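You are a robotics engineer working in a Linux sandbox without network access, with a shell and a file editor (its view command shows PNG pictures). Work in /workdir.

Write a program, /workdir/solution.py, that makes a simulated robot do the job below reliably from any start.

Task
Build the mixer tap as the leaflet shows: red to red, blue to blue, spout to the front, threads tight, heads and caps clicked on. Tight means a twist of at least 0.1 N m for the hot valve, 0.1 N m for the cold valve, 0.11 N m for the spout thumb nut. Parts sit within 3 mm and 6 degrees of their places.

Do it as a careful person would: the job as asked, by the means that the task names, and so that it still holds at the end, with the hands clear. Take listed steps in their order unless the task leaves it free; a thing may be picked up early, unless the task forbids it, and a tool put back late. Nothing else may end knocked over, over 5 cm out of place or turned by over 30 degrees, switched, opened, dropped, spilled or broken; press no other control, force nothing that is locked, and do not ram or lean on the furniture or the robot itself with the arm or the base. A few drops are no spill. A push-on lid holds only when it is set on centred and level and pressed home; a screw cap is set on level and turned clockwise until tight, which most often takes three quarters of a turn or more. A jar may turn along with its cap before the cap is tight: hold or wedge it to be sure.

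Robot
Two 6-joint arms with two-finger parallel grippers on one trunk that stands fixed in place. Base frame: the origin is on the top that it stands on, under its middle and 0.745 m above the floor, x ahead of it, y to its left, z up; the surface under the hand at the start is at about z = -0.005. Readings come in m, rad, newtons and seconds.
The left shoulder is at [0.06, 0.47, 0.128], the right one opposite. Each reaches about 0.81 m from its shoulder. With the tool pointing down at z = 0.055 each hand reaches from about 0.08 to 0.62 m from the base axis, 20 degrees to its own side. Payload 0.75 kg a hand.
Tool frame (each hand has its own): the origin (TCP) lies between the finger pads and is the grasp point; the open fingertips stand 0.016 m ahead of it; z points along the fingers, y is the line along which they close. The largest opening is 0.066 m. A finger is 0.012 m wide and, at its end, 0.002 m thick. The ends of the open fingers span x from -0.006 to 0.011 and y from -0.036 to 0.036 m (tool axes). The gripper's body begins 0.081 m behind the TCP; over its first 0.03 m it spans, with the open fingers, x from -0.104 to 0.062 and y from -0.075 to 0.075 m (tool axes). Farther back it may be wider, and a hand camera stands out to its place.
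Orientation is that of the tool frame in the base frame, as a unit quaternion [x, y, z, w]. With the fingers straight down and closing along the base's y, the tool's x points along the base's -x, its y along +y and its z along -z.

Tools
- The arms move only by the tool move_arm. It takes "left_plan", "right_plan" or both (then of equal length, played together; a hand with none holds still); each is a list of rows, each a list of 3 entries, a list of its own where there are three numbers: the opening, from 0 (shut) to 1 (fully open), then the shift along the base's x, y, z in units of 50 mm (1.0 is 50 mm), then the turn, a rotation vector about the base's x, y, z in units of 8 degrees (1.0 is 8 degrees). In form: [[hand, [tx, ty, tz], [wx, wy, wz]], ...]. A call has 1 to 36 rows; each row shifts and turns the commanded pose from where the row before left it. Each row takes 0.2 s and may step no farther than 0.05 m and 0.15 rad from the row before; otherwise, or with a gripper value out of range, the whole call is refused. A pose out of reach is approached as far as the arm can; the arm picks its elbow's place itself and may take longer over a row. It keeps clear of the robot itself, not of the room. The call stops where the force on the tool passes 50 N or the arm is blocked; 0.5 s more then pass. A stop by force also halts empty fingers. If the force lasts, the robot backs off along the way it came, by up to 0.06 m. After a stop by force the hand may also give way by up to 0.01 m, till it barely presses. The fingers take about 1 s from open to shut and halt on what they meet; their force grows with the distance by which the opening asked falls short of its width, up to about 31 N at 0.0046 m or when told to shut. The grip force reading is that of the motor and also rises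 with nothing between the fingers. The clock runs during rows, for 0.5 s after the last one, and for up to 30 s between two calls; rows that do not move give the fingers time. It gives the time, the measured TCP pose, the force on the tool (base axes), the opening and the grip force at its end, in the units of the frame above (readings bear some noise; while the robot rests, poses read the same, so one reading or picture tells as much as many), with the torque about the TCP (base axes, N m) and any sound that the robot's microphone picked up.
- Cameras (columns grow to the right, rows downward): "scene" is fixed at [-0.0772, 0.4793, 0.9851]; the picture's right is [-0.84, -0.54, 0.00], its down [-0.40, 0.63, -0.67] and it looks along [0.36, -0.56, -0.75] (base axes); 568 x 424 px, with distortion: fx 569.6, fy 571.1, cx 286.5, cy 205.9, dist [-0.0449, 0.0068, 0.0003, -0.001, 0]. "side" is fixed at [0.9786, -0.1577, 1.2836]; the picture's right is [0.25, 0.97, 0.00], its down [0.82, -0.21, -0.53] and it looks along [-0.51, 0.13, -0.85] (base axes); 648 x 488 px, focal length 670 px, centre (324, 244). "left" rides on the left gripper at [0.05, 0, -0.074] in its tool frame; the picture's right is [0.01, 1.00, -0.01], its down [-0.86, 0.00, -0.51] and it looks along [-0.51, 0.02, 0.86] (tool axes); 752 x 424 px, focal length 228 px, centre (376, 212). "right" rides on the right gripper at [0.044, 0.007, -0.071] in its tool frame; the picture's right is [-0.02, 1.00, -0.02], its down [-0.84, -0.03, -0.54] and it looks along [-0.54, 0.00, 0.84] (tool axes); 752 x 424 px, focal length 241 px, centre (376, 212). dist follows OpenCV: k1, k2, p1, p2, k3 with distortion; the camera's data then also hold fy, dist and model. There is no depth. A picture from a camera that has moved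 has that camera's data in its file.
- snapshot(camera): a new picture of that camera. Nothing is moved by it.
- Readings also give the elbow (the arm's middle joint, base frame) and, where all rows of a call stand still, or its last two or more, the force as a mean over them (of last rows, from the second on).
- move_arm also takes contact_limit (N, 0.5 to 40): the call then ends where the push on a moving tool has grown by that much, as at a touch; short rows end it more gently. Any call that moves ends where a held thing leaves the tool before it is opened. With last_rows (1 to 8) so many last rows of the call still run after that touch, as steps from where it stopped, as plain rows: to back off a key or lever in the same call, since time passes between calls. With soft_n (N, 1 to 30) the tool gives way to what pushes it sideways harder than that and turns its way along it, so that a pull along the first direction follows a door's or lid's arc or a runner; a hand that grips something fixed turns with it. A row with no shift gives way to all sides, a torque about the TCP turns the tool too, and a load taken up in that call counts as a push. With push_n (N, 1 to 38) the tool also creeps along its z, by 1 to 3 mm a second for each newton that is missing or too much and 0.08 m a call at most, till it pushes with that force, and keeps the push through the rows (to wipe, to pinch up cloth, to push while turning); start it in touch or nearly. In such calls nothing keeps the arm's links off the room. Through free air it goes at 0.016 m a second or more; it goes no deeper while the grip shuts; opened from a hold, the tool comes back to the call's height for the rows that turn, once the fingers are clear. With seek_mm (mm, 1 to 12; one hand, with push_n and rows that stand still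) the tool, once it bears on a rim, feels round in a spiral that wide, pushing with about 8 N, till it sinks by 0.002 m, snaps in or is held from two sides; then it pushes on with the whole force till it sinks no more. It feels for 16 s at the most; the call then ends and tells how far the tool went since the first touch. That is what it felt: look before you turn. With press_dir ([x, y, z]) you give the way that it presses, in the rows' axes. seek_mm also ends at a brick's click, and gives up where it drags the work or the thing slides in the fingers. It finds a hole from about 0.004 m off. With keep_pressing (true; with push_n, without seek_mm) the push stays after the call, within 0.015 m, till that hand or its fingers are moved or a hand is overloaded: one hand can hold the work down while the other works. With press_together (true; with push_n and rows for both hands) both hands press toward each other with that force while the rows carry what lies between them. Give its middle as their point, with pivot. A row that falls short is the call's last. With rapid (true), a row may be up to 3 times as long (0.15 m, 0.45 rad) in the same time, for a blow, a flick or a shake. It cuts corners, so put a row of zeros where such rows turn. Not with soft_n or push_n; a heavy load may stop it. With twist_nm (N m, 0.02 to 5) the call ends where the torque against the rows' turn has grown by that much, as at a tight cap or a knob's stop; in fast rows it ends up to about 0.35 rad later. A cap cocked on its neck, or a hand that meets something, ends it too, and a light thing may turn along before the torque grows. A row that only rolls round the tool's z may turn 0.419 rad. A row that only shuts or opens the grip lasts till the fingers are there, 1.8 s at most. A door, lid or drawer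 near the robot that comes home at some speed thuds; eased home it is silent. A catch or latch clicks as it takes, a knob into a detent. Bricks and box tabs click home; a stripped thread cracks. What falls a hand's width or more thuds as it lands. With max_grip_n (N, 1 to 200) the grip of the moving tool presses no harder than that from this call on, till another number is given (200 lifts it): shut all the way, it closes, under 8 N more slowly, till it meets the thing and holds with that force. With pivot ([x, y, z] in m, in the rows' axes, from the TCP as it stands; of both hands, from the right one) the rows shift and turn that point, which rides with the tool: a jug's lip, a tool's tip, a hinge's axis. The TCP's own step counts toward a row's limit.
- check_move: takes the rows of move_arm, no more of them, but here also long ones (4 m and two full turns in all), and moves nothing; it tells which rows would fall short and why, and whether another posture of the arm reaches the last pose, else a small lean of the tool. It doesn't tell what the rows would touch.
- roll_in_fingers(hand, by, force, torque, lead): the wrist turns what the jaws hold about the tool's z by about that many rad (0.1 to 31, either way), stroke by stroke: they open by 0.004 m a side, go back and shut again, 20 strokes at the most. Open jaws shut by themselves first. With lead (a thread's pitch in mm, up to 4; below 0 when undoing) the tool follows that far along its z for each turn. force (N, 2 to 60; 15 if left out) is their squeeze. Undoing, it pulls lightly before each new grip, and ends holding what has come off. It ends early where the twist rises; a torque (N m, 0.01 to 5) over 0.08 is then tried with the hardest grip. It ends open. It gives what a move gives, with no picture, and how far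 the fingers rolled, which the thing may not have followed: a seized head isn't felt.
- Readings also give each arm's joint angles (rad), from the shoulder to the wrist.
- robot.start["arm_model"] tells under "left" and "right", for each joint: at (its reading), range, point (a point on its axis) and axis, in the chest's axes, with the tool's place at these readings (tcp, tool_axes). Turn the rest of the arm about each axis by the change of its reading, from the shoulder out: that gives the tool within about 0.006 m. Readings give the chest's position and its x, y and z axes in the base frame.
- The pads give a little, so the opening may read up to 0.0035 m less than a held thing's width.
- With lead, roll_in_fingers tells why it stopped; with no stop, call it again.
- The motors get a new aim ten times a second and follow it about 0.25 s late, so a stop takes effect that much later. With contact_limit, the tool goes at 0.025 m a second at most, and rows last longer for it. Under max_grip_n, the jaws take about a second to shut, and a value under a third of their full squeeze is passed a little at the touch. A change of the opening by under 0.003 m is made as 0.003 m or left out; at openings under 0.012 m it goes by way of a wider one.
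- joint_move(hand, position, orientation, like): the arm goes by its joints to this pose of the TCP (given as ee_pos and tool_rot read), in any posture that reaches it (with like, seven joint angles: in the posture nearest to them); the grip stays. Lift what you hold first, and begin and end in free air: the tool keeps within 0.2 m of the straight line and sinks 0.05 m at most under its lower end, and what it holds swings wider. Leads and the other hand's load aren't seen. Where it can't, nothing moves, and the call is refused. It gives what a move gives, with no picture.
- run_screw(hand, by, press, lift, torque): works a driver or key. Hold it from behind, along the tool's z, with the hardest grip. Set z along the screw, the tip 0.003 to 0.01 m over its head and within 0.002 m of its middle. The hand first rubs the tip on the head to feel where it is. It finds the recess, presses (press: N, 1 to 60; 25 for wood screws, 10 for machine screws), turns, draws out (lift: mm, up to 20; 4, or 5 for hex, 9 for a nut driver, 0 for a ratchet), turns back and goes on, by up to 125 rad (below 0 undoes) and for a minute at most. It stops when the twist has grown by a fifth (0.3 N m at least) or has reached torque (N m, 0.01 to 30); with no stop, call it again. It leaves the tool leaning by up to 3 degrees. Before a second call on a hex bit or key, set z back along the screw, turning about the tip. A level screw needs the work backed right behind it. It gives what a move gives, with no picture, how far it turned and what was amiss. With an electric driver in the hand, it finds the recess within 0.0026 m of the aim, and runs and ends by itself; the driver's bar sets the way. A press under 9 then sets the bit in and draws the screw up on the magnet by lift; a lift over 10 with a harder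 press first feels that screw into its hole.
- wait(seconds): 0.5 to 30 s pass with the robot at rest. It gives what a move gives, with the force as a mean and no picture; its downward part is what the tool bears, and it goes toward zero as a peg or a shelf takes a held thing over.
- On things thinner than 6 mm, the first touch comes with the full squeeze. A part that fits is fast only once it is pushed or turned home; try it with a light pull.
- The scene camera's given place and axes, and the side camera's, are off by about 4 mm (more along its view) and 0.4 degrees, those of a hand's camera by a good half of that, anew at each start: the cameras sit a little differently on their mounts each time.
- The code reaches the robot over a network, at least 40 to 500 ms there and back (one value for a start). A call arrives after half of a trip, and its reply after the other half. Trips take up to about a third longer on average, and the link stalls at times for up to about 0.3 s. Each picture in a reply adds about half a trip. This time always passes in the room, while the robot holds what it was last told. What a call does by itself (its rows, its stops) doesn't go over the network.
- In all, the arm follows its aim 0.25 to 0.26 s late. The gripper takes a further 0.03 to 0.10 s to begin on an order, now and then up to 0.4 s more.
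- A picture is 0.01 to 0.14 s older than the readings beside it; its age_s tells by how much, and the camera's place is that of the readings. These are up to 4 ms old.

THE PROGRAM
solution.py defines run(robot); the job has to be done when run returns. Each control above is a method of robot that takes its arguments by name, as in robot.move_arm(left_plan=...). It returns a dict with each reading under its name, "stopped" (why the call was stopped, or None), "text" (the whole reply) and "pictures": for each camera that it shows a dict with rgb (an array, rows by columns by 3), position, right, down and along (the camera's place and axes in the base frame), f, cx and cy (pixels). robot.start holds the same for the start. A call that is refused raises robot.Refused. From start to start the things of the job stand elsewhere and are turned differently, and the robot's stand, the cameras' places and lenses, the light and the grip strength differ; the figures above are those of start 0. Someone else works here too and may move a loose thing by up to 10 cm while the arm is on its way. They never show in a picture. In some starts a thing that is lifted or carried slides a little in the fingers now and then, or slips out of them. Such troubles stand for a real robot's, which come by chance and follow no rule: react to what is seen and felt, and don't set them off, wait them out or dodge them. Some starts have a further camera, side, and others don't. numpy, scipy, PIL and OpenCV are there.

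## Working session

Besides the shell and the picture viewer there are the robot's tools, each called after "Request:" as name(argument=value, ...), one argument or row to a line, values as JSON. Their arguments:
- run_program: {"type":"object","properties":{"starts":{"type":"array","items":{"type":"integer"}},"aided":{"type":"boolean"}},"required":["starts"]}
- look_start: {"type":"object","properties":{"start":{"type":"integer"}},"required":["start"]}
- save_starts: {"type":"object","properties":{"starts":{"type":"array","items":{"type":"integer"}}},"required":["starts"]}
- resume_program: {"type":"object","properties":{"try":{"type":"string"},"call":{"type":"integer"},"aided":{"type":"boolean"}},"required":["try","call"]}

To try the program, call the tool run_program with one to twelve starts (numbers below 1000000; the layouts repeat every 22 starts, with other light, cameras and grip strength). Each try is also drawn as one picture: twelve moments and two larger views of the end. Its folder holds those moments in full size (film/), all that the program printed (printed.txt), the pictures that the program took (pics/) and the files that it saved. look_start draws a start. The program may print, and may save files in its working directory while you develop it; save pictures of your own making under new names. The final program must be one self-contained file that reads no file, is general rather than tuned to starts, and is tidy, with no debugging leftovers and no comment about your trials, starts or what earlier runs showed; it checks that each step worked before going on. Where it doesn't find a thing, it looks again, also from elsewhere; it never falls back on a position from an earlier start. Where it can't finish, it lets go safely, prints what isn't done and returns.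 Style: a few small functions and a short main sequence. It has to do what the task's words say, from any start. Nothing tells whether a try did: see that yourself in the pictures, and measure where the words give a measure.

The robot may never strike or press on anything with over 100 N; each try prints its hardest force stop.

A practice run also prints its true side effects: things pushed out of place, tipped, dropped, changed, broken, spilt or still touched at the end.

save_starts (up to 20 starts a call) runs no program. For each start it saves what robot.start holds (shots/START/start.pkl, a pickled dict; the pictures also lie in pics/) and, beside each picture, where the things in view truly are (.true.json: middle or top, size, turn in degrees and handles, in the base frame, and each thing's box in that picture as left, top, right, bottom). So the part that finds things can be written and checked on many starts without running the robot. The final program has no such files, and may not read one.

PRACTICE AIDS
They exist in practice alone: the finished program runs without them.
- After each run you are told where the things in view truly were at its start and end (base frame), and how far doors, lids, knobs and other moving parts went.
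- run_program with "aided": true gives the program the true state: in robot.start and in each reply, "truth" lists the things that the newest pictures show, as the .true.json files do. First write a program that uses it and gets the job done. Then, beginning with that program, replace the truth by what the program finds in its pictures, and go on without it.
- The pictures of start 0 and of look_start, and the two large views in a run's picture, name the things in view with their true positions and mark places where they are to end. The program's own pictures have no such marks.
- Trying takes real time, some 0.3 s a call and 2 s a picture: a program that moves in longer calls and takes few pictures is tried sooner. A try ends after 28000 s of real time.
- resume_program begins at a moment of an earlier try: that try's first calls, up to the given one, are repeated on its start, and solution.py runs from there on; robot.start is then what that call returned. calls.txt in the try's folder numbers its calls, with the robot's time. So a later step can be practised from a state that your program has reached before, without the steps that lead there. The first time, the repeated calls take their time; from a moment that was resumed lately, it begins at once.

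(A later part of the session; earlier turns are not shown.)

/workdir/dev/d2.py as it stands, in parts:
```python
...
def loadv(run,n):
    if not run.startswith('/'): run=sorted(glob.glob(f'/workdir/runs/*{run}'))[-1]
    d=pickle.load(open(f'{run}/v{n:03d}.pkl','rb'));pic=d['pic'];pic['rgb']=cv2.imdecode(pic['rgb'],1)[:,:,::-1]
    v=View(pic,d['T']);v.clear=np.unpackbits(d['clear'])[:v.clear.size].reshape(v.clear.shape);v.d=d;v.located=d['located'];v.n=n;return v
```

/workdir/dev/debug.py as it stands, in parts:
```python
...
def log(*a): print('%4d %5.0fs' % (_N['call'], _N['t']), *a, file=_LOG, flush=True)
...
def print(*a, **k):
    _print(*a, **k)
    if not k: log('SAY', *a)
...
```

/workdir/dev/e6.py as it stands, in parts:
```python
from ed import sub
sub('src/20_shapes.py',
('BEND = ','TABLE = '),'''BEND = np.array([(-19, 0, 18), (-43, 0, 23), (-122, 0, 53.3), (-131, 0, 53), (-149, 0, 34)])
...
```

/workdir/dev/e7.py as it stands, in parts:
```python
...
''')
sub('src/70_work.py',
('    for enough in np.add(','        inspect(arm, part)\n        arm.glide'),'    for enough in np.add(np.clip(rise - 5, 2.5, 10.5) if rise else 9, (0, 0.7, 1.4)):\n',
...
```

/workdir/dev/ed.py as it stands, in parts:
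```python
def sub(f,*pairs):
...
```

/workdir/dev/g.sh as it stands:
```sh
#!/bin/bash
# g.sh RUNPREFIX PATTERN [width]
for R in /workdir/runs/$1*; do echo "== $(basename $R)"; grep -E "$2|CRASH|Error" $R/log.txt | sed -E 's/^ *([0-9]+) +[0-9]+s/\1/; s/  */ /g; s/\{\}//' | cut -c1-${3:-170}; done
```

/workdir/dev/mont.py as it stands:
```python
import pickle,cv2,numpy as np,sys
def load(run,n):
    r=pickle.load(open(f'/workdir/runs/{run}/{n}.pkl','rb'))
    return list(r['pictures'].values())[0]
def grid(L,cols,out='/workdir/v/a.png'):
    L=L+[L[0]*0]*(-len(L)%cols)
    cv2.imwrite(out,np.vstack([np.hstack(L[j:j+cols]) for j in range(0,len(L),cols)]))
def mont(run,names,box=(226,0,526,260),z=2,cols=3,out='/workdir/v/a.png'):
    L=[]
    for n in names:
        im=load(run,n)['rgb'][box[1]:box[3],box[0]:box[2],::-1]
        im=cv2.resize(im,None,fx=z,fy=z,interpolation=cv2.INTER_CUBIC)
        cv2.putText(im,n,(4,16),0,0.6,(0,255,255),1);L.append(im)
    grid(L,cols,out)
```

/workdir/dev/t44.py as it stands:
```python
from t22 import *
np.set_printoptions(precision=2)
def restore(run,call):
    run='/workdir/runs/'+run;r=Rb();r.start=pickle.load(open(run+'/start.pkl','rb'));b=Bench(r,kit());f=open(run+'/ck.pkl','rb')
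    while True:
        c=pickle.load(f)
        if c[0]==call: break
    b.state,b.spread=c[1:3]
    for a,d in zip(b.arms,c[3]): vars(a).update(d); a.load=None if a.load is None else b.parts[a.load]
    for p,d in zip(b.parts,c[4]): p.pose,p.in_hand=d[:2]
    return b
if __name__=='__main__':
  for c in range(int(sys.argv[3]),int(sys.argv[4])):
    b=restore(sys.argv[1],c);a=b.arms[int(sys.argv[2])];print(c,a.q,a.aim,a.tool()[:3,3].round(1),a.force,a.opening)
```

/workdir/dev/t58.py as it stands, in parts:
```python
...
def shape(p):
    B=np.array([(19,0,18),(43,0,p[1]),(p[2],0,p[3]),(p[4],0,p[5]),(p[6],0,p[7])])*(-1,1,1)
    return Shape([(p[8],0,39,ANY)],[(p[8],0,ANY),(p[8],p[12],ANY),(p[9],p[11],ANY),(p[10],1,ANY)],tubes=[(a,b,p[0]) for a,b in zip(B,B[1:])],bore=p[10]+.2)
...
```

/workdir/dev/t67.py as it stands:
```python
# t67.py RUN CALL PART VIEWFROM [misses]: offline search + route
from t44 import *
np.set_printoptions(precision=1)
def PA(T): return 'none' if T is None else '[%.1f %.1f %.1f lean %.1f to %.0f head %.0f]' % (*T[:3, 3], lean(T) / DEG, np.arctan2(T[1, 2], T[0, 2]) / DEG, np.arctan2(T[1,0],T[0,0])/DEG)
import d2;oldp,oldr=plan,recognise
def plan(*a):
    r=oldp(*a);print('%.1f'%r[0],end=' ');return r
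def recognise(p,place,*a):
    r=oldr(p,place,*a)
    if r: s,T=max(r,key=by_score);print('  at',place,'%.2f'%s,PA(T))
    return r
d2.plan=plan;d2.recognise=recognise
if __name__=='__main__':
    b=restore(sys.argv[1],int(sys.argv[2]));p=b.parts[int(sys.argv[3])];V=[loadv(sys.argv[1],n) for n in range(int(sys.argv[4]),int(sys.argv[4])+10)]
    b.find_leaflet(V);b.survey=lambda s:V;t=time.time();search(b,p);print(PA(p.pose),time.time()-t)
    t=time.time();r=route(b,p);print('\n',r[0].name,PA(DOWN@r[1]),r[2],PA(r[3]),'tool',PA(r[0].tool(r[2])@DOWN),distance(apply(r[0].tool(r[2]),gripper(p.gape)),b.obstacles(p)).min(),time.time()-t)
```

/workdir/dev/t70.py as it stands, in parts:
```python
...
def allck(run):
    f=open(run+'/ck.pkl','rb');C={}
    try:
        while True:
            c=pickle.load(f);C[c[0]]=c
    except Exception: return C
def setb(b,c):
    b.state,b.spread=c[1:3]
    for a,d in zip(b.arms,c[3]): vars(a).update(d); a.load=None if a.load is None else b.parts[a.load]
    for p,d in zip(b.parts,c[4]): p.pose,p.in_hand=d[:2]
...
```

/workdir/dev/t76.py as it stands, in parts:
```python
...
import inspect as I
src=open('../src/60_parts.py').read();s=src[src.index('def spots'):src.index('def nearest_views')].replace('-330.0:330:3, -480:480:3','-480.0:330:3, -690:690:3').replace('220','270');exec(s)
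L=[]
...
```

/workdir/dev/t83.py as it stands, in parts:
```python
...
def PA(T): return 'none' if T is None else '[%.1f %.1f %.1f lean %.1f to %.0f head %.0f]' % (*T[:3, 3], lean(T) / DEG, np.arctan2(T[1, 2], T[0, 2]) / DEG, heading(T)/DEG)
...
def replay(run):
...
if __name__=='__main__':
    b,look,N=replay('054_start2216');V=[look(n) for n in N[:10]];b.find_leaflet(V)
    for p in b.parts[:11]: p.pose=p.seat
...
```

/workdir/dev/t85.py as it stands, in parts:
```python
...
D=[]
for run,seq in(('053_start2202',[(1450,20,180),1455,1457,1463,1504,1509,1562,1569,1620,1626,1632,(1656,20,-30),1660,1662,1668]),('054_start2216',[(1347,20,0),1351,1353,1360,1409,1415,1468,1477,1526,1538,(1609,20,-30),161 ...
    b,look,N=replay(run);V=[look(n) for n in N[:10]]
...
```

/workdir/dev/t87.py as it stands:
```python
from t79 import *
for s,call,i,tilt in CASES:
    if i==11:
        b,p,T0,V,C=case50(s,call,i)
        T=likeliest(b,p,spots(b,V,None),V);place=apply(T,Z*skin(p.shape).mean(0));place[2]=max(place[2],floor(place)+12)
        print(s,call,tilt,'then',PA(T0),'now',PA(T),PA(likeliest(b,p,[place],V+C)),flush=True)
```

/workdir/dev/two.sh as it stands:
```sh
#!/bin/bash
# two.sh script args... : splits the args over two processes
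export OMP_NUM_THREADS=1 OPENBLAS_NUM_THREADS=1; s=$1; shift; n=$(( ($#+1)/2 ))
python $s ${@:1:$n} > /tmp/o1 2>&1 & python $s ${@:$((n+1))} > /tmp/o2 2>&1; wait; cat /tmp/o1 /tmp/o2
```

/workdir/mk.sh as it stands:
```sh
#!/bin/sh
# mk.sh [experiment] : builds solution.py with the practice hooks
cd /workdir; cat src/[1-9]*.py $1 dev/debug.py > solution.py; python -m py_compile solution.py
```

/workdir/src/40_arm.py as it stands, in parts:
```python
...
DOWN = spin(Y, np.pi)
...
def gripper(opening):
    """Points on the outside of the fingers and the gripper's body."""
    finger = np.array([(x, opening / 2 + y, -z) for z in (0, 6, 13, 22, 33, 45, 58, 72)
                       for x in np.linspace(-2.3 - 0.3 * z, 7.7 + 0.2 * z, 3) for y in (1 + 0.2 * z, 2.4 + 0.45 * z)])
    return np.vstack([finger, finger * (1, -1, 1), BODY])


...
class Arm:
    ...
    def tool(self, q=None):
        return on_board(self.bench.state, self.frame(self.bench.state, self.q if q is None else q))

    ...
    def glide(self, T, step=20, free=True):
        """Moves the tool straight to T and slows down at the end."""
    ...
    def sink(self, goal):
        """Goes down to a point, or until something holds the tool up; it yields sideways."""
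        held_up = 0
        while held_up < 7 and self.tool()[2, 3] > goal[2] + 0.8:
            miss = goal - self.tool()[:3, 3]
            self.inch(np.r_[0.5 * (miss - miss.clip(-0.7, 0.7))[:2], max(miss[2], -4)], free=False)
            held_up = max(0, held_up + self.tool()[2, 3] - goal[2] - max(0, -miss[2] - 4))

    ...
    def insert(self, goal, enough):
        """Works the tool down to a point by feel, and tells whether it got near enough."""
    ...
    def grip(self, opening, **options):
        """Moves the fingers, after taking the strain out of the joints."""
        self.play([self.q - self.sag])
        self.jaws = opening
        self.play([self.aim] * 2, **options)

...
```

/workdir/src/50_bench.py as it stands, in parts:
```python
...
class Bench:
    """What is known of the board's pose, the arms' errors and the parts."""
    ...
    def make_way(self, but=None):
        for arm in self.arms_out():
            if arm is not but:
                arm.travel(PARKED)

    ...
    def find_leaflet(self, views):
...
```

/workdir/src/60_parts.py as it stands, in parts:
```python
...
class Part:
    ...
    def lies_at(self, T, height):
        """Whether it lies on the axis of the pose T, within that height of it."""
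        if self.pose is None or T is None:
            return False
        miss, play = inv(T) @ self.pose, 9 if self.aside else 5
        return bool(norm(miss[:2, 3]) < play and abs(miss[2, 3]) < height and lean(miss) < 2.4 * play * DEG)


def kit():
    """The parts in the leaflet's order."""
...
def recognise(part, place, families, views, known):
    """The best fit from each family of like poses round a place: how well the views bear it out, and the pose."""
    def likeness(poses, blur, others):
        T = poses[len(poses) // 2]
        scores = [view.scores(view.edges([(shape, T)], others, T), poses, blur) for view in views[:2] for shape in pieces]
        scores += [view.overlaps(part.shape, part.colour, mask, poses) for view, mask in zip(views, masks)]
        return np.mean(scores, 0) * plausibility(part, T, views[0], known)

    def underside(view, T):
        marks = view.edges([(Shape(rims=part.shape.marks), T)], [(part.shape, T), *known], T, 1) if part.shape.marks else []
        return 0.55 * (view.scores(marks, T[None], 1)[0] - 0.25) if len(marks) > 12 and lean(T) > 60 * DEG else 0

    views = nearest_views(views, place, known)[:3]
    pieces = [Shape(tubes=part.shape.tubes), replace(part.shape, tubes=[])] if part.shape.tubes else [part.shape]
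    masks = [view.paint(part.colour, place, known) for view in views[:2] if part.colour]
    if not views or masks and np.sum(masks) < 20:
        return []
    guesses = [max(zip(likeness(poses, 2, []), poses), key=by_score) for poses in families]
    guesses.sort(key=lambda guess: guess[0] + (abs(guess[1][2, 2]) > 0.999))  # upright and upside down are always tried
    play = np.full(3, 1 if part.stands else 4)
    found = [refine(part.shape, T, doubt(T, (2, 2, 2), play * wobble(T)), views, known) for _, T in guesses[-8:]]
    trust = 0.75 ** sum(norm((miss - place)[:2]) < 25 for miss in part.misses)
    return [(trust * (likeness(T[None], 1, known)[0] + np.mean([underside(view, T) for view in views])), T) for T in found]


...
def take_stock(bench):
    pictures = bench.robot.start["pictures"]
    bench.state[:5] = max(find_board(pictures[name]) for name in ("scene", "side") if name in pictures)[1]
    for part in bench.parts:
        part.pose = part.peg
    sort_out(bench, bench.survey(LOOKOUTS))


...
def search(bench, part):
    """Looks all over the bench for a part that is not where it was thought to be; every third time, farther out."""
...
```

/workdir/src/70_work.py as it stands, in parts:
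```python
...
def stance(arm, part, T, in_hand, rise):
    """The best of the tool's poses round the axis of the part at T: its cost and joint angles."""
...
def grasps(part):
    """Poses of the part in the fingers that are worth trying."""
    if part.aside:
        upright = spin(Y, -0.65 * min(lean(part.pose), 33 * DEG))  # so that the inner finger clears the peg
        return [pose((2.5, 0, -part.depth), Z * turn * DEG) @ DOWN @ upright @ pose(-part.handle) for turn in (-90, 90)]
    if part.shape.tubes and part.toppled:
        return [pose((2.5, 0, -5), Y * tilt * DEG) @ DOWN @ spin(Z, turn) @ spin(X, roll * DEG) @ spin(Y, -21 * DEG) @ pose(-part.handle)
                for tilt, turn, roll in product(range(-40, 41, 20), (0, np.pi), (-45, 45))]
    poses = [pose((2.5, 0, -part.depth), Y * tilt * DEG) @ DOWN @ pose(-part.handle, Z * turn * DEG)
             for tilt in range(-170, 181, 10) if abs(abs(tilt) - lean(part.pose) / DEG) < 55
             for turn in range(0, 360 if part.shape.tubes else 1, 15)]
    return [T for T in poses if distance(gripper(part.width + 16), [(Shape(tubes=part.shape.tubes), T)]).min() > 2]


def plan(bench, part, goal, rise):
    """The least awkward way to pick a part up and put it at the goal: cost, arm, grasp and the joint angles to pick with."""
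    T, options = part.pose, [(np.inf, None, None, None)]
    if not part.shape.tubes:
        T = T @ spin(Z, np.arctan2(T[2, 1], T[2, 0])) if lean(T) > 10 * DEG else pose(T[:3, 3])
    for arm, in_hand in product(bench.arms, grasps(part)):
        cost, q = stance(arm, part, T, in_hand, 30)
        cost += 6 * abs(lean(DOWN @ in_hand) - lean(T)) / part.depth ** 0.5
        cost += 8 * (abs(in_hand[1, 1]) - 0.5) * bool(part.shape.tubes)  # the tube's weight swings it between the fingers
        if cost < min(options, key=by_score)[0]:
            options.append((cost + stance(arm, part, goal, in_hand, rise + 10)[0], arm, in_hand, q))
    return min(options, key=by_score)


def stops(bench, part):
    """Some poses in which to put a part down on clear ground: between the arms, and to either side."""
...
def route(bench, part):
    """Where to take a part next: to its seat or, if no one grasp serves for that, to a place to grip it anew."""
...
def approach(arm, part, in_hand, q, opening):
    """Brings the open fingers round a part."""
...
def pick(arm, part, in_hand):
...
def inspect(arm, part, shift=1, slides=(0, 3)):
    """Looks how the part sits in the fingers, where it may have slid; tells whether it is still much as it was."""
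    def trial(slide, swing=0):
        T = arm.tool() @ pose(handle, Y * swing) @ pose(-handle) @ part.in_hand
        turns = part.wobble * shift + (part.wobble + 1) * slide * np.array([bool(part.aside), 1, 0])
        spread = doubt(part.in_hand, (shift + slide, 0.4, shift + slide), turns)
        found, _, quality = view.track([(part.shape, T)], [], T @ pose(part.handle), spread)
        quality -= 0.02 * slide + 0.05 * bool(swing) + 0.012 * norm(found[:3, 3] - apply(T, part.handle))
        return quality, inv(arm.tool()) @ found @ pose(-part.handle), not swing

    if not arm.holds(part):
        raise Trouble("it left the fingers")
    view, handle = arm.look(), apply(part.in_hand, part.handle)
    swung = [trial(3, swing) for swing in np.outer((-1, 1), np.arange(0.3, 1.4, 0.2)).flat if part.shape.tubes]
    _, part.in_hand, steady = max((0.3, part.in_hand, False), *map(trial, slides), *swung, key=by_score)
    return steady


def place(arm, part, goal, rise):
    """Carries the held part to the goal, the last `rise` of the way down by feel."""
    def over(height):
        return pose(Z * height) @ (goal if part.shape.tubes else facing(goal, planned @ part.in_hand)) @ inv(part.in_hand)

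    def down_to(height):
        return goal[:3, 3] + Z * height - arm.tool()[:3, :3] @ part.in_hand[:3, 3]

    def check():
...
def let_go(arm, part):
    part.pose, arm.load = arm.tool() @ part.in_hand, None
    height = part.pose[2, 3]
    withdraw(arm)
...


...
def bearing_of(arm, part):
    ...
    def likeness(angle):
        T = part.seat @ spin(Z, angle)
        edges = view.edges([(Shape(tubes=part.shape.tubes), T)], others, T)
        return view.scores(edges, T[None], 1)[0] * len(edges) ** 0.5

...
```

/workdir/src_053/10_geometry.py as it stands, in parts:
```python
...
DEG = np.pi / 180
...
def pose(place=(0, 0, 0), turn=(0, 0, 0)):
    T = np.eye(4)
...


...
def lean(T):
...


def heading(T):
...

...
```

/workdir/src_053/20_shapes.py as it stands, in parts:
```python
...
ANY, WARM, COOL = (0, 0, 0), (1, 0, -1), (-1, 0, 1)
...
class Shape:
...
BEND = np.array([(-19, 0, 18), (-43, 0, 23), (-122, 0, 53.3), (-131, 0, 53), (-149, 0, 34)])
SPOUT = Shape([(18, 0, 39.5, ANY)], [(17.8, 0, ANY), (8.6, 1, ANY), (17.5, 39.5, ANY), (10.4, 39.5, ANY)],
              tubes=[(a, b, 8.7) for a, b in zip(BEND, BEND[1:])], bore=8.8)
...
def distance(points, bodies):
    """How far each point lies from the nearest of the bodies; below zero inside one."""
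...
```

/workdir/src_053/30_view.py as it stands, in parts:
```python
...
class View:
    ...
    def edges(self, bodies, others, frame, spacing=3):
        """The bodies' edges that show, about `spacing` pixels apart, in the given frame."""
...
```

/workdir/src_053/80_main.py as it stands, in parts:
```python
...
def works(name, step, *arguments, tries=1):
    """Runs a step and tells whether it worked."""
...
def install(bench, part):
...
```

```bash
cd /workdir && python - <<'EOF'
import sys; sys.path.insert(0,'dev')
from ed import sub
sub('src/60_parts.py','pieces = [Shape(tubes=part.shape.tubes), replace(part.shape, tubes=[])] if','pieces = [TUBE, HUB, HUB] if')
sub('src/20_shapes.py',('SPOUT = Shape(','TABLE = '),'''TUBE = Shape(tubes=[(a, b, 8.7) for a, b in zip(BEND, BEND[1:])])
HUB = Shape([(18, 0, 39.5, ANY)], [(17.8, 0, ANY), (8.6, 1, ANY), (17.5, 39.5, ANY), (10.4, 39.5, ANY)], bore=8.8)
SPOUT = replace(HUB, tubes=TUBE.tubes)
''')
sub('src/70_work.py','view.edges([(Shape(tubes=part.shape.tubes), T)], others, T)','view.edges([(TUBE, T)], others, T)')
EOF
cd dev; export OMP_NUM_THREADS=1 OPENBLAS_NUM_THREADS=1; python -c "
import pickle;c=pickle.load(open('cases.pkl','rb'));print([(k,c[k]['truth']) for k in (46,47,55,56,63)])"; (python t83.py; python t74.py 8) > /tmp/a1 2>&1 & (python t87.py; python t87.py) > /tmp/a2 2>&1; wait; cat /tmp/a1 /tmp/a2 | cut -c1-200; grep -E "TRUE spout|FOUND spout" ../runs/050_start9/log.txt | head -5
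```

```text
[(46, None), (47, None), (55, (array([ 21.74116413, 248.50264312,  20.41841004]), 170)), (56, (array([51.21046041, 46.58259437, 98.67782427]), 178)), (63, (array([155.87723428, -10.13658183,   9.38235294]), 138))]
[np.True_, np.True_, np.True_, np.True_, np.True_, np.True_, np.True_, np.True_, np.True_, np.True_, np.True_, np.True_, np.True_]
[46.9 -224.5 5.5 lean 13.1 to 151 head -29]
[47.1 -224.0 4.5 lean 14.5 to 153 head -30]
[46.9 -224.3 5.6 lean 13.1 to 151 head -29]
[46.9 -227.0 5.7 lean 16.8 to 140 head -39]
[46.8 -223.2 4.9 lean 12.7 to 159 head -29]
[47.2 -224.0 4.6 lean 14.6 to 153 head -30]
8 spout [142.6  88.9   9.1] 90 OK  true 0.49 [142.1  95.4   0.1] 92 noroom false 0.43 [129.6  41.7  45. ] 72 42s
15 820 90 then none now [-165.8 107.1 9.1 lean 90.2 to -148 head 122] [-166.4 106.4 7.4 lean 90.5 to -148 head 122]
4 767 13 then [-4.4 3.0 93.6 lean 46.4 to 92 head -79] now [-158.2 76.6 -7.3 lean 11.9 to 151 head -25] [-158.3 76.7 -7.2 lean 12.0 to 151 head -25]
4 828 13 then [-158.2 76.7 -5.6 lean 13.5 to 150 head -29] now [-158.0 76.3 -7.3 lean 12.9 to 149 head -29] [-158.5 76.7 -6.2 lean 12.7 to 149 head -23]
9 593 90 then [-189.4 92.5 5.5 lean 91.4 to -148 head 122] now [-222.3 71.4 7.0 lean 90.6 to 33 head 123] [-229.0 81.0 7.6 lean 92.0 to 29 head 119]
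15 820 90 then none now [-165.8 107.1 9.1 lean 90.2 to -148 head 122] [-166.4 106.4 7.4 lean 90.5 to -148 head 122]
4 767 13 then [-4.4 3.0 93.6 lean 46.4 to 92 head -79] now [-158.2 76.6 -7.3 lean 11.9 to 151 head -25] [-158.3 76.7 -7.2 lean 12.0 to 151 head -25]
4 828 13 then [-158.2 76.7 -5.6 lean 13.5 to 150 head -29] now [-158.0 76.3 -7.3 lean 12.9 to 149 head -29] [-158.5 76.7 -6.2 lean 12.7 to 149 head -23]
9 593 90 then [-189.4 92.5 5.5 lean 91.4 to -148 head 122] now [-222.3 71.4 7.0 lean 90.6 to 33 head 123] [-229.0 81.0 7.6 lean 92.0 to 29 head 119]
 593  1044s FOUND spout [-189.4 92.5 5.5 lean 91.4 to -148]
 650  1176s TRUE spout [-156.9   31.6    8.9] foot -23.8 tilt 90 yaw 32
 677  1227s TRUE spout [-156.9   31.6    8.9] foot -23.8 tilt 90 yaw 32
```

```bash
cd /workdir && cat > dev/x9.py <<'EOF'

# practice only: bearing and spout alone, with the finished valves as make-believe obstacles
def run(robot):
    bench = Bench(robot, kit()); take_stock(bench); old = bench.obstacles
    bench.obstacles = lambda but=None: old(but) + [(p.shape, p.seat) for p in bench.parts[4:10]]
    part = bench.parts[11]
    if install(bench, bench.parts[10]) and install(bench, part):
        def back():
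            part.handle, part.width = Z * part.hold, 36
            (c, arm, in_hand, q), goal = min(((plan(bench, part, g, 0), g) for g in stops(bench, part)), key=lambda o: o[0][0])
            approach(arm, part, in_hand, q, part.gape); pick(arm, part, in_hand); place(arm, part, goal, 0)
        if not works('test', back): works('test', recover, bench, part, tries=2)
        install(bench, part)
    bench.make_way()
EOF
./mk.sh dev/x9.py; cd dev; cat > t88.py <<'EOF'
from t83 import *
for run in ('054_start2216','053_start2202'):
    b,look,N=replay(run);V=[look(n) for n in N[:10]];b.find_leaflet(V)
    for p in b.parts[:11]: p.pose=p.seat
    p=b.parts[11];p.pose=p.peg;t=time.time()
    print(sorted({round(abs(T[1,1]),2) for T in grasps(p)}));c,a,h,q=plan(b,p,p.seat,p.rise);print(c,a.name,PA(DOWN@h),q,time.time()-t);route(b,p);print(time.time()-t)
EOF
python t88.py
```

```text
[np.float64(0.5), np.float64(0.71), np.float64(0.87), np.float64(0.97), np.float64(1.0)]
5.872756272304175 right [14.0 0.0 -24.1 lean 30.0 to 180 head 150] [0.84 0.89 0.86 0.53 1.32 1.68] 0.8871073722839355
1.853804588317871
[np.float64(0.5), np.float64(0.71), np.float64(0.87), np.float64(0.97), np.float64(1.0)]
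6.46757276168492 right [14.0 0.0 -24.1 lean 30.0 to 180 head 165] [0.76 0.85 0.9  0.58 1.14 2.07] 0.8003003597259521
24.871639490127563
```

```bash
cd /workdir/dev; cat > t88.py <<'EOF'
from t70 import *
from t67 import PA,oldr,oldp
import d2;d2.recognise=oldr;d2.plan=oldp;og=d2.grasps
for run in sorted(glob.glob('/workdir/runs/05[12]*')+glob.glob('/workdir/runs/047*'))[int(sys.argv[1])::2]:
    r=Rb();r.start=pickle.load(open(run+'/start.pkl','rb'));b=Bench(r,kit());C=allck(run);setb(b,C[max(C)]);b.find_leaflet([loadv(run,n) for n in range(1,11)])
    for a in b.arms: a.failures=[]
    for p in b.parts[:11]: p.pose=p.seat
    b.parts[12].pose=None;p=b.parts[11];p.pose=p.peg;o=[]
    for u in (.5,.71,.87,.97,1):
        d2.grasps=lambda p:[T for T in og(p) if abs(abs(T[1,1])-u)<.01]
        c,a,h,q=oldp(b,p,p.seat,p.rise);o.append('%.1f(%s %.0f)'%(c-8*(u-.5),a.name[0],lean(DOWN@h)/DEG))
    print(run[-11:],b.state[0].round(),b.leaflet[0,3].round(),*o)
EOF
./two.sh t88.py 0 1
```

```text
047_start22 317.0 177.0 15.4(r 10) 15.1(r 10) 3.1(r 30) 2.5(r 20) 2.5(r 20)
047_start29 268.0 158.0 6.6(l 0) 4.9(l 0) 2.4(l 10) 1.6(l 10) 1.8(l 10)
047_start32 292.0 177.0 2.6(r 0) 3.6(r 30) 2.4(r 0) 2.4(r 0) 2.5(r 20)
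051_start55 278.0 160.0 2.9(r 0) 3.0(r 20) 2.5(r 20) 2.4(r 10) 2.5(r 20)
051_start58 337.0 160.0 24.0(r 20) 15.4(r 20) 5.1(r 20) 3.0(r 30) 2.8(r 20)
051_start68 321.0 171.0 13.9(l 10) 14.3(l 10) 3.4(r 40) 2.6(r 30) 2.7(r 20)
052_start63 310.0 176.0 9.4(r 0) 4.9(r 20) 2.7(r 20) 2.4(r 20) 2.5(r 20)
052_start71 344.0 170.0 23.2(r 10) 17.9(r 20) 6.7(r 30) 2.7(r 30) 2.6(r 20)
052_start77 274.0 161.0 1.9(r 0) 2.6(r 20) 1.6(r 0) 1.6(r 0) 2.3(r 10)
047_start28 238.0 177.0 2.0(r 0) 2.7(r 20) 1.7(r 0) 1.7(r 0) 2.5(r 20)
047_start31 325.0 179.0 14.4(r 10) 14.3(r 10) 2.9(r 30) 2.4(r 20) 2.6(r 20)
047_start37 203.0 166.0 1.2(l 0) 1.2(l 10) 1.2(l 10) 1.3(l 10) 2.4(l 20)
051_start56 366.0 172.0 15.4(r 10) 14.9(r 20) 3.4(r 30) 2.5(r 20) 2.4(r 20)
051_start60 282.0 166.0 6.6(l 10) 6.8(l 10) 2.9(r 30) 2.3(l 10) 2.5(r 20)
051_start79 290.0 191.0 1.1(l 0) 1.1(l 0) 1.2(l 0) 1.4(l 10) 2.6(r 20)
052_start70 317.0 184.0 16.2(r 10) 16.7(r 10) 2.9(r 20) 2.3(r 20) 2.4(r 20)
052_start74 353.0 171.0 33.5(l 30) 16.9(r 20) 6.2(r 20) 3.7(r 30) 3.7(r 20)
```

```bash
cd /workdir && cat > dev/x10.py <<'EOF'

# practice only: at which squeeze does the spout swing, for several grasps
def run(robot):
    bench = Bench(robot, kit()); take_stock(bench); part = bench.parts[11]
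    (c, arm, in_hand, q), goal = min(((plan(bench, part, g, 0), g) for g in stops(bench, part)[12:]), key=lambda o: o[0][0])
    approach(arm, part, in_hand, q, part.gape); pick(arm, part, in_hand); place(arm, part, goal, 0)
    def one(hold, depth, turn, tilt):
        part.hold, part.depth, part.handle = hold, depth, Z * hold
        H = [pose((2.5, 0, -depth), Y * s * tilt * DEG) @ DOWN @ pose(-part.handle, Z * (u * turn + w) * DEG) for s in (-1, 1) for u in (-1, 1) for w in (0, 180)]
        c, q, arm, h = min(((*stance(a, part, part.pose, h, 30), a, h) for a in bench.arms for h in H), key=by_score)
        approach(arm, part, h, q, part.gape); T = arm.tool(); pick(arm, part, h); inspect(arm, part); first = part.in_hand; o = []
        for f in (26, 22, 18, 15, 12, 10, 8, 6):
            arm.grip(0, max_grip_n=f); U = arm.tool(); arm.glide(pose(Z * 15) @ U); arm.glide(U); inspect(arm, part)
            d = lean(inv(first) @ part.in_hand) / DEG; o.append('%d:%.0f' % (f, d))
            if d > 7: break
        log('SWING', hold, depth, turn, tilt, 'cost %.1f' % c, PA(DOWN @ h), 'first %.0f' % (lean(inv(h) @ first) / DEG), *o)
        arm.glide(pose(Z * 6) @ T, 6, free=False); arm.sink(T[:3, 3]); part.in_hand = h; let_go(arm, part)
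    for a in ((26, 9, 0, 0), (33, 4.5, 0, 0), (26, 9, 0, 30), (33, 4.5, 0, 30), (33, 4.5, 60, 0), (20, 12, 0, 0)):
        if not works('test', one, *a):
            works('test', recover, bench, part, tries=2)
            if part.pose is None: search(bench, part)
            if part.toppled: break
    bench.make_way()
EOF
./mk.sh dev/x10.py
```

```text
(no output)
```

Request:
run_program(
  starts=[2202,2216,77,79],
  aided=true,
)

```text
start 2202: the program ran to its end; ended at 635 s after 436 calls; force stops 0; side effects: none; picture: runs/056_start2202/film.png
truly, at the start (base frame, m): valve seal middle [0.228, 0.097, 0.023], turned 66.0 degrees; valve shroud middle [0.419, 0.101, 0.024], turned 39.0 degrees; valve seal middle [0.208, -0.109, 0.023], turned -78.0 degrees; valve shroud middle [0.278, -0.177, 0.024], turned -121.0 degrees; spout bearing middle [0.243, -0.282, 0.023], turned 87.0 degrees; swivel spout middle [0.424, -0.032, 0.044], turned -5.0 degrees; hot valve middle [0.216, 0.234, 0.025], turned 170.0 degrees; hot tap head middle [0.358, -0.209, 0.029], turned 30.0 degrees; hot index cap middle [0.235, 0.022, 0.02], turned 21.0 degrees; cold valve middle [0.196, -0.247, 0.025], turned -31.0 degrees; cold tap head middle [0.297, 0.149, 0.029], turned 113.0 degrees; cold index cap middle [0.214, -0.039, 0.02], turned 107.0 degrees; spout thumb nut middle [0.34, -0.295, 0.022], turned -11.0 degrees; mixer body middle [0.321, -0.017, 0.09], turned -96.0 degrees; mixer tap board middle [0.321, -0.017, 0.024], turned -96.0 degrees; mixer tap leaflet middle [0.586, -0.06, 0.132], turned -95.0 degrees
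truly, at the end (base frame, m): valve seal middle [0.228, 0.097, 0.023], turned 66.0 degrees; valve shroud middle [0.419, 0.101, 0.024], turned 39.0 degrees; valve seal middle [0.208, -0.109, 0.023], turned -78.0 degrees; valve shroud middle [0.278, -0.177, 0.024], turned -121.0 degrees; spout bearing middle [0.243, -0.282, 0.023], turned 87.0 degrees; swivel spout middle [0.287, 0.251, 0.033], turned -102.0 degrees; hot valve middle [0.248, 0.331, 0.013], turned 101.0 degrees; hot tap head middle [0.357, -0.209, 0.029], turned 30.0 degrees; hot index cap middle [0.235, 0.022, 0.02], turned 21.0 degrees; cold valve middle [0.196, -0.246, 0.025], turned -30.0 degrees; cold tap head middle [0.297, 0.149, 0.029], turned 113.0 degrees; cold index cap middle [0.214, -0.039, 0.02], turned 107.0 degrees; spout thumb nut middle [0.34, -0.294, 0.022], turned -11.0 degrees

start 2216: the program ran to its end; ended at 618 s after 386 calls; force stops 0; side effects: none; picture: runs/056_start2216/film.png
truly, at the start (base frame, m): valve seal middle [0.17, 0.064, 0.013], turned 85.0 degrees; valve shroud middle [0.28, 0.139, 0.014], turned -80.0 degrees; valve seal middle [0.187, -0.136, 0.013], turned 110.0 degrees; valve shroud middle [0.348, 0.157, 0.014], turned -47.0 degrees; spout bearing middle [0.25, -0.294, 0.014], turned 82.0 degrees; swivel spout middle [0.379, -0.024, 0.034], turned 5.0 degrees; hot valve middle [0.113, 0.22, 0.011], turned 136.0 degrees; hot tap head middle [0.391, -0.197, 0.019], turned -177.0 degrees; hot index cap middle [0.191, -0.08, 0.011], turned 50.0 degrees; cold valve middle [0.181, -0.397, 0.004], turned -126.0 degrees; cold tap head middle [0.297, -0.203, 0.019], turned 92.0 degrees; cold index cap middle [0.178, -0.015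, 0.011], turned 155.0 degrees; spout thumb nut middle [0.386, -0.344, 0.0], turned 63.0 degrees; mixer body middle [0.278, -0.027, 0.079], turned -85.0 degrees; mixer tap board middle [0.278, -0.027, 0.014], turned -85.0 degrees; mixer tap leaflet middle [0.542, -0.068, 0.124], turned -88.0 degrees
truly, at the end (base frame, m): valve seal middle [0.169, 0.065, 0.013], turned 85.0 degrees; valve shroud middle [0.206, 0.175, 0.014], turned -92.0 degrees; valve seal middle [0.186, -0.136, 0.013], turned 110.0 degrees; valve shroud middle [0.347, 0.158, 0.014], turned -47.0 degrees; spout bearing middle [0.25, -0.294, 0.014], turned 82.0 degrees; swivel spout middle [0.293, 0.203, 0.024], turned -53.0 degrees; hot valve middle [0.112, 0.219, 0.012], turned 137.0 degrees; hot tap head middle [0.391, -0.197, 0.019], turned -177.0 degrees; hot index cap middle [0.191, -0.08, 0.011], turned 50.0 degrees; cold valve middle [0.181, -0.397, 0.004], turned -126.0 degrees; cold tap head middle [0.297, -0.203, 0.019], turned 92.0 degrees; cold index cap middle [0.177, -0.015, 0.011], turned 155.0 degrees; spout thumb nut middle [0.386, -0.344, 0.0], turned 63.0 degrees

start 77: the program ran to its end; ended at 628 s after 428 calls; force stops 0; side effects: none; picture: runs/056_start77/film.png
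truly, at the start (base frame, m): valve seal middle [0.163, 0.037, 0.017], turned -97.0 degrees; valve shroud middle [0.33, 0.115, 0.018], turned 86.0 degrees; valve seal middle [0.169, -0.17, 0.017], turned 84.0 degrees; valve shroud middle [0.234, -0.246, 0.018], turned -156.0 degrees; spout bearing middle [0.226, -0.336, 0.017], turned 87.0 degrees; swivel spout middle [0.374, -0.066, 0.038], turned 2.0 degrees; hot valve middle [0.153, 0.169, 0.019], turned -174.0 degrees; hot tap head middle [0.361, 0.064, 0.023], turned -24.0 degrees; hot index cap middle [0.166, -0.018, 0.014], turned 59.0 degrees; cold valve middle [0.206, -0.408, 0.007], turned 10.0 degrees; cold tap head middle [0.381, -0.236, 0.023], turned 9.0 degrees; cold index cap middle [0.18, -0.118, 0.014], turned -87.0 degrees; spout thumb nut middle [0.388, -0.313, 0.016], turned -148.0 degrees; mixer body middle [0.27, -0.064, 0.084], turned -88.0 degrees; mixer tap board middle [0.27, -0.064, 0.018], turned -88.0 degrees; mixer tap leaflet middle [0.527, -0.051, 0.126], turned -90.0 degrees
truly, at the end (base frame, m): valve seal middle [0.163, 0.037, 0.017], turned -97.0 degrees; valve shroud middle [0.33, 0.115, 0.018], turned 86.0 degrees; valve seal middle [0.169, -0.17, 0.017], turned 84.0 degrees; valve shroud middle [0.235, -0.276, 0.018], turned -155.0 degrees; spout bearing middle [0.226, -0.336, 0.017], turned 87.0 degrees; swivel spout middle [0.376, -0.313, 0.021], turned 70.0 degrees; hot valve middle [0.153, 0.169, 0.019], turned -175.0 degrees; hot tap head middle [0.361, 0.064, 0.023], turned -24.0 degrees; hot index cap middle [0.166, -0.019, 0.014], turned 59.0 degrees; cold valve middle [0.206, -0.408, 0.007], turned 10.0 degrees; cold tap head middle [0.381, -0.236, 0.023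], turned 9.0 degrees; cold index cap middle [0.18, -0.118, 0.014], turned -87.0 degrees; spout thumb nut middle [0.4, -0.293, 0.016], turned -147.0 degrees

start 79: the program ran to its end; ended at 503 s after 381 calls; force stops 0; side effects: none; picture: runs/056_start79/film.png
truly, at the start (base frame, m): valve seal middle [0.185, 0.081, 0.017], turned 99.0 degrees; valve shroud middle [0.249, 0.205, 0.018], turned 96.0 degrees; valve seal middle [0.202, -0.106, 0.017], turned 114.0 degrees; valve shroud middle [0.351, 0.143, 0.018], turned -108.0 degrees; spout bearing middle [0.263, -0.253, 0.017], turned 88.0 degrees; swivel spout middle [0.381, 0.0, 0.036], turned 6.0 degrees; hot valve middle [0.068, 0.162, 0.008], turned 29.0 degrees; hot tap head middle [0.305, -0.167, 0.023], turned -178.0 degrees; hot index cap middle [0.189, 0.004, 0.015], turned 38.0 degrees; cold valve middle [0.387, -0.251, 0.022], turned -81.0 degrees; cold tap head middle [0.375, -0.145, 0.023], turned 75.0 degrees; cold index cap middle [0.215, -0.025, 0.015], turned -20.0 degrees; spout thumb nut middle [0.444, -0.231, 0.011], turned -39.0 degrees; mixer body middle [0.287, -0.004, 0.078], turned -85.0 degrees; mixer tap board middle [0.287, -0.004, 0.018], turned -85.0 degrees; mixer tap leaflet middle [0.557, 0.03, 0.129], turned -85.0 degrees
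truly, at the end (base frame, m): valve seal middle [0.184, 0.08, 0.017], turned 99.0 degrees; valve shroud middle [0.255, 0.265, 0.018], turned 78.0 degrees; valve seal middle [0.202, -0.107, 0.017], turned 114.0 degrees; valve shroud middle [0.351, 0.142, 0.018], turned -108.0 degrees; spout bearing middle [0.263, -0.253, 0.017], turned 88.0 degrees; swivel spout middle [0.291, 0.208, 0.027], turned -61.0 degrees; hot valve middle [0.068, 0.162, 0.008], turned 29.0 degrees; hot tap head middle [0.305, -0.167, 0.023], turned -178.0 degrees; hot index cap middle [0.189, 0.004, 0.015], turned 38.0 degrees; cold valve middle [0.381, -0.255, 0.019], turned -141.0 degrees; cold tap head middle [0.375, -0.145, 0.023], turned 75.0 degrees; cold index cap middle [0.215, -0.025, 0.015], turned -20.0 degrees; spout thumb nut middle [0.444, -0.231, 0.01], turned -38.0 degrees
```

```bash
cd /workdir/dev; ./g.sh 055 'SWING|SAY' 200 | head -50
```

```text
== 055*grep: /workdir/runs/055*/log.txt: No such file or directory
```

```bash
cd /workdir/dev; ls ../runs | tail -8; ./g.sh 056 'SWING|SAY' 200 | head -50
```

```text
054_start2212
054_start2213
054_start2215
054_start2216
056_start2202
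056_start2216
056_start77
056_start79
== 056_start2202
131 SWING 26 9 0 0 cost 0.7 [-2.5 0.0 -17.0 lean 0.0 to 180] first 18 26:1 22:2 18:2 15:3 12:3 10:4 8:5 6:6
195 SWING 33 4.5 0 0 cost 0.9 [-2.5 0.0 -28.5 lean 0.0 to 180] first 19 26:1 22:2 18:3 15:3 12:4 10:4 8:5 6:6
253 SWING 26 9 0 30 cost 0.2 [10.5 0.0 -13.5 lean 30.0 to 180] first 17 26:3 22:4 18:4 15:5 12:6 10:7 8:7
318 SWING 33 4.5 0 30 cost 0.2 [14.0 0.0 -24.1 lean 30.0 to 180] first 19 26:1 22:3 18:4 15:4 12:5 10:6 8:7 6:7
368 SWING 33 4.5 60 0 cost 3.0 [-2.5 0.0 -28.5 lean 0.0 to 180] first 3 26:0 22:3 18:3 15:6 12:15
420 SWING 20 12 0 0 cost 1.5 [-2.5 0.0 -8.0 lean 0.0 to 180] first 14 26:5 22:6 18:6 15:6 12:6 10:7
== 056_start2216
120 SWING 26 9 0 0 cost 0.4 [-2.5 0.0 -17.0 lean 0.0 to 180] first 17 26:2 22:4 18:5 15:6 12:8
172 SWING 33 4.5 0 0 cost 0.5 [-2.5 0.0 -28.5 lean 0.0 to 180] first 16 26:2 22:3 18:4 15:6 12:7 10:8
210 SWING 26 9 0 30 cost 0.4 [10.5 0.0 -13.5 lean 30.0 to 180] first 7 26:2 22:15
273 SWING 33 4.5 0 30 cost 0.4 [14.0 0.0 -24.1 lean 30.0 to 180] first 17 26:1 22:2 18:3 15:4 12:6 10:7 8:7
317 SWING 33 4.5 60 0 cost 2.1 [-2.5 0.0 -28.5 lean 0.0 to 180] first 0 26:0 22:5 18:6 15:9
372 SWING 20 12 0 0 cost 0.5 [-2.5 0.0 -8.0 lean 0.0 to 180] first 16 26:2 22:3 18:5 15:5 12:6 10:7 8:8
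== 056_start77
130 SWING 26 9 0 0 cost 0.2 [-2.5 0.0 -17.0 lean 0.0 to 180] first 1 26:0 22:0 18:0 15:0 12:0 10:1 8:1 6:14
176 SWING 33 4.5 0 0 cost 0.3 [-2.5 0.0 -28.5 lean 0.0 to 180] first 1 26:0 22:0 18:0 15:1 12:15
236 SWING 26 9 0 30 cost 0.3 [10.5 0.0 -13.5 lean 30.0 to 180] first 3 26:0 22:0 18:0 15:1 12:1 10:1 8:0 6:22
297 SWING 33 4.5 0 30 cost 0.3 [14.0 0.0 -24.1 lean 30.0 to 180] first 2 26:0 22:0 18:0 15:0 12:0 10:0 8:0 6:17
357 SWING 33 4.5 60 0 cost 2.5 [-2.5 0.0 -28.5 lean 0.0 to 180] first 0 26:0 22:0 18:0 15:0 12:0 10:0 8:0 6:0
417 SWING 20 12 0 0 cost 0.2 [-2.5 0.0 -8.0 lean 0.0 to 180] first 0 26:0 22:0 18:0 15:0 12:0 10:1 8:1 6:20
== 056_start79
134 SWING 26 9 0 0 cost 0.3 [-2.5 0.0 -17.0 lean 0.0 to 180] first 14 26:2 22:4 18:4 15:6 12:6 10:8
194 SWING 33 4.5 0 0 cost 0.4 [-2.5 0.0 -28.5 lean 0.0 to 180] first 18 26:1 22:3 18:3 15:5 12:5 10:6 8:6 6:8
239 SWING 26 9 0 30 cost 0.3 [10.5 0.0 -13.5 lean 30.0 to 180] first 2 26:0 22:1 18:0 15:20
274 SWING 33 4.5 0 30 cost 0.2 [14.0 0.0 -24.1 lean 30.0 to 180] first 2 26:1 22:20
334 SWING 33 4.5 60 0 cost 1.3 [-2.5 0.0 -28.5 lean 0.0 to 180] first 2 26:1 22:1 18:0 15:0 12:0 10:0 8:0 6:20
370 SWING 20 12 0 0 cost 0.6 [-2.5 0.0 -8.0 lean 0.0 to 180] first 1 26:0 22:17
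```

```bash
cd /workdir && python - <<'EOF'
import sys; sys.path.insert(0,'dev')
from ed import sub
sub('src/70_work.py',('    poses = [pose((2.5, 0, -part.depth), Y * tilt * DEG) @ DOWN @ pose(-part.handle, Z','def plan('),'''    ways = [(0, part.hold, part.depth)]
    if part.shape.tubes:  # aslant, with one finger close over the tube, or lower down and square to it
        ways = [(turn, part.hold, part.depth) for turn in (-120, -60, 60, 120)]
        ways += [(turn + half, part.hold - 7, 9) for turn in range(-30, 31, 15) for half in (0, 180)]
    poses = [pose((2.5, 0, -depth), Y * tilt * DEG) @ DOWN @ pose(-Z * hold, Z * turn * DEG)
             for tilt in range(-170, 181, 10) if abs(abs(tilt) - lean(part.pose) / DEG) < 55 for turn, hold, depth in ways]
    points = gripper(part.width + 16)
    return [T for T in poses if (distance(points, [(Shape(tubes=part.shape.tubes), T)]) + 0.1 * points[:, 2]).min() > 2]


''',
'''    T, options = part.pose, [(np.inf, None, None, None)]
    if not part.shape.tubes:
''','''    T, options, swing = part.pose, [(np.inf, None, None, None)], 0
    if part.shape.tubes:  # gripped square, it may swing down by its tube's weight
        swing = 8 if part.lies_at(part.peg, 4) else 25
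    else:
''',
'''/ part.depth ** 0.5
        cost += 8 * (abs(in_hand[1, 1]) - 0.5) * bool(part.shape.tubes)  # the tube's weight swings it between the fingers
''','''/ part.depth ** 0.5 + swing * (abs(in_hand[1, 1]) - 0.5)
''',
'''@ found @ pose(-part.handle), not swing
''','''@ found @ pose(-part.handle)
''',
('    _, part.in_hand, steady = max(','def place('),'''    quality, in_hand = max([*map(trial, slides), *swung], key=by_score)
    if quality < 0.3 or swung and lean(inv(part.in_hand) @ in_hand) > 12 * DEG:
        return False
    part.in_hand = in_hand
    return True


''')
EOF
cd dev; cat > t88.py <<'EOF'
from t70 import *
from t67 import PA,oldr,oldp
import d2;d2.recognise=oldr;d2.plan=oldp;og=d2.grasps
for run in sorted(glob.glob('/workdir/runs/05[12]*')+glob.glob('/workdir/runs/047*'))[int(sys.argv[1])::2]:
    r=Rb();r.start=pickle.load(open(run+'/start.pkl','rb'));b=Bench(r,kit());C=allck(run);setb(b,C[max(C)]);b.find_leaflet([loadv(run,n) for n in range(1,11)])
    for a in b.arms: a.failures=[]
    for p in b.parts[:11]: p.pose=p.seat
    b.parts[12].pose=None;p=b.parts[11];p.pose=p.peg;o=[]
    def say(c,a,h): o.append('%.1f(%s tilt %.0f cos %.2f gap %.1f)'%(c,a.name[0],lean(DOWN@h)/DEG,abs(h[1,1]),distance(gripper(52),[(TUBE,h)]).min()))
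    c,a,h,q=oldp(b,p,p.seat,p.rise);say(c,a,h)
    p.pose=min(stops(b,p),key=lambda T:stance(a,p,T,h,10)[0]);o.append('%.0f %.0f %.0f'%(*p.pose[:2,3],heading(p.pose)/DEG))
    c,a,h,q=oldp(b,p,p.seat,p.rise);say(c,a,h)
    print(run[-11:],b.state[0].round(),*o)
EOF
./two.sh t88.py 0 1
```

```text
047_start22 317.0 6.1(r tilt 20 cos 0.87 gap 13.3) 4 -186 150 2.3(r tilt 20 cos 0.50 gap 4.7)
047_start29 268.0 4.4(l tilt 0 cos 0.87 gap 12.3) 90 267 90 2.7(l tilt 10 cos 0.50 gap 4.4)
047_start32 292.0 2.6(r tilt 0 cos 0.50 gap 3.9) -194 16 120 2.4(r tilt 20 cos 0.50 gap 4.7)
051_start55 278.0 2.9(r tilt 0 cos 0.50 gap 3.9) 60 -183 90 2.4(r tilt 20 cos 0.50 gap 4.7)
051_start58 337.0 7.8(r tilt 20 cos 1.00 gap 22.9) -204 76 120 2.1(r tilt 20 cos 0.50 gap 4.7)
051_start68 321.0 6.6(r tilt 30 cos 0.87 gap 13.1) 44 -224 -150 3.0(r tilt 20 cos 0.50 gap 4.7)
052_start63 310.0 5.6(r tilt 20 cos 0.87 gap 13.3) 14 -186 150 2.2(r tilt 20 cos 0.50 gap 4.7)
052_start71 344.0 7.3(r tilt 30 cos 0.87 gap 13.1) -6 -206 150 2.4(r tilt 10 cos 0.50 gap 4.3)
052_start77 274.0 1.9(r tilt 0 cos 0.50 gap 3.9) 70 -173 90 2.2(r tilt 20 cos 0.50 gap 4.7)
047_start28 238.0 2.0(r tilt 0 cos 0.50 gap 3.9) 90 -183 90 2.4(r tilt 20 cos 0.50 gap 4.7)
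047_start31 325.0 6.0(r tilt 30 cos 0.87 gap 13.1) 23 -220 180 2.2(r tilt 10 cos 0.50 gap 4.3)
047_start37 203.0 1.2(l tilt 0 cos 0.50 gap 4.2) 94 266 60 2.2(l tilt 10 cos 0.50 gap 4.3)
051_start56 366.0 6.5(r tilt 30 cos 0.87 gap 13.1) -16 -186 150 2.3(r tilt 10 cos 0.50 gap 4.3)
051_start60 282.0 6.0(r tilt 30 cos 0.87 gap 13.1) -196 -24 -150 2.3(r tilt 10 cos 0.50 gap 4.3)
051_start79 290.0 1.1(l tilt 0 cos 0.50 gap 4.2) 94 266 60 2.5(l tilt 10 cos 0.50 gap 4.4)
052_start70 317.0 5.8(r tilt 20 cos 0.87 gap 13.3) 14 -196 150 2.2(r tilt 20 cos 0.50 gap 4.7)
052_start74 353.0 9.3(r tilt 20 cos 1.00 gap 22.9) -226 54 150 2.4(r tilt 20 cos 0.50 gap 4.7)
```

```bash
cd /workdir && ./mk.sh dev/x9.py
```

```text
(no output)
```

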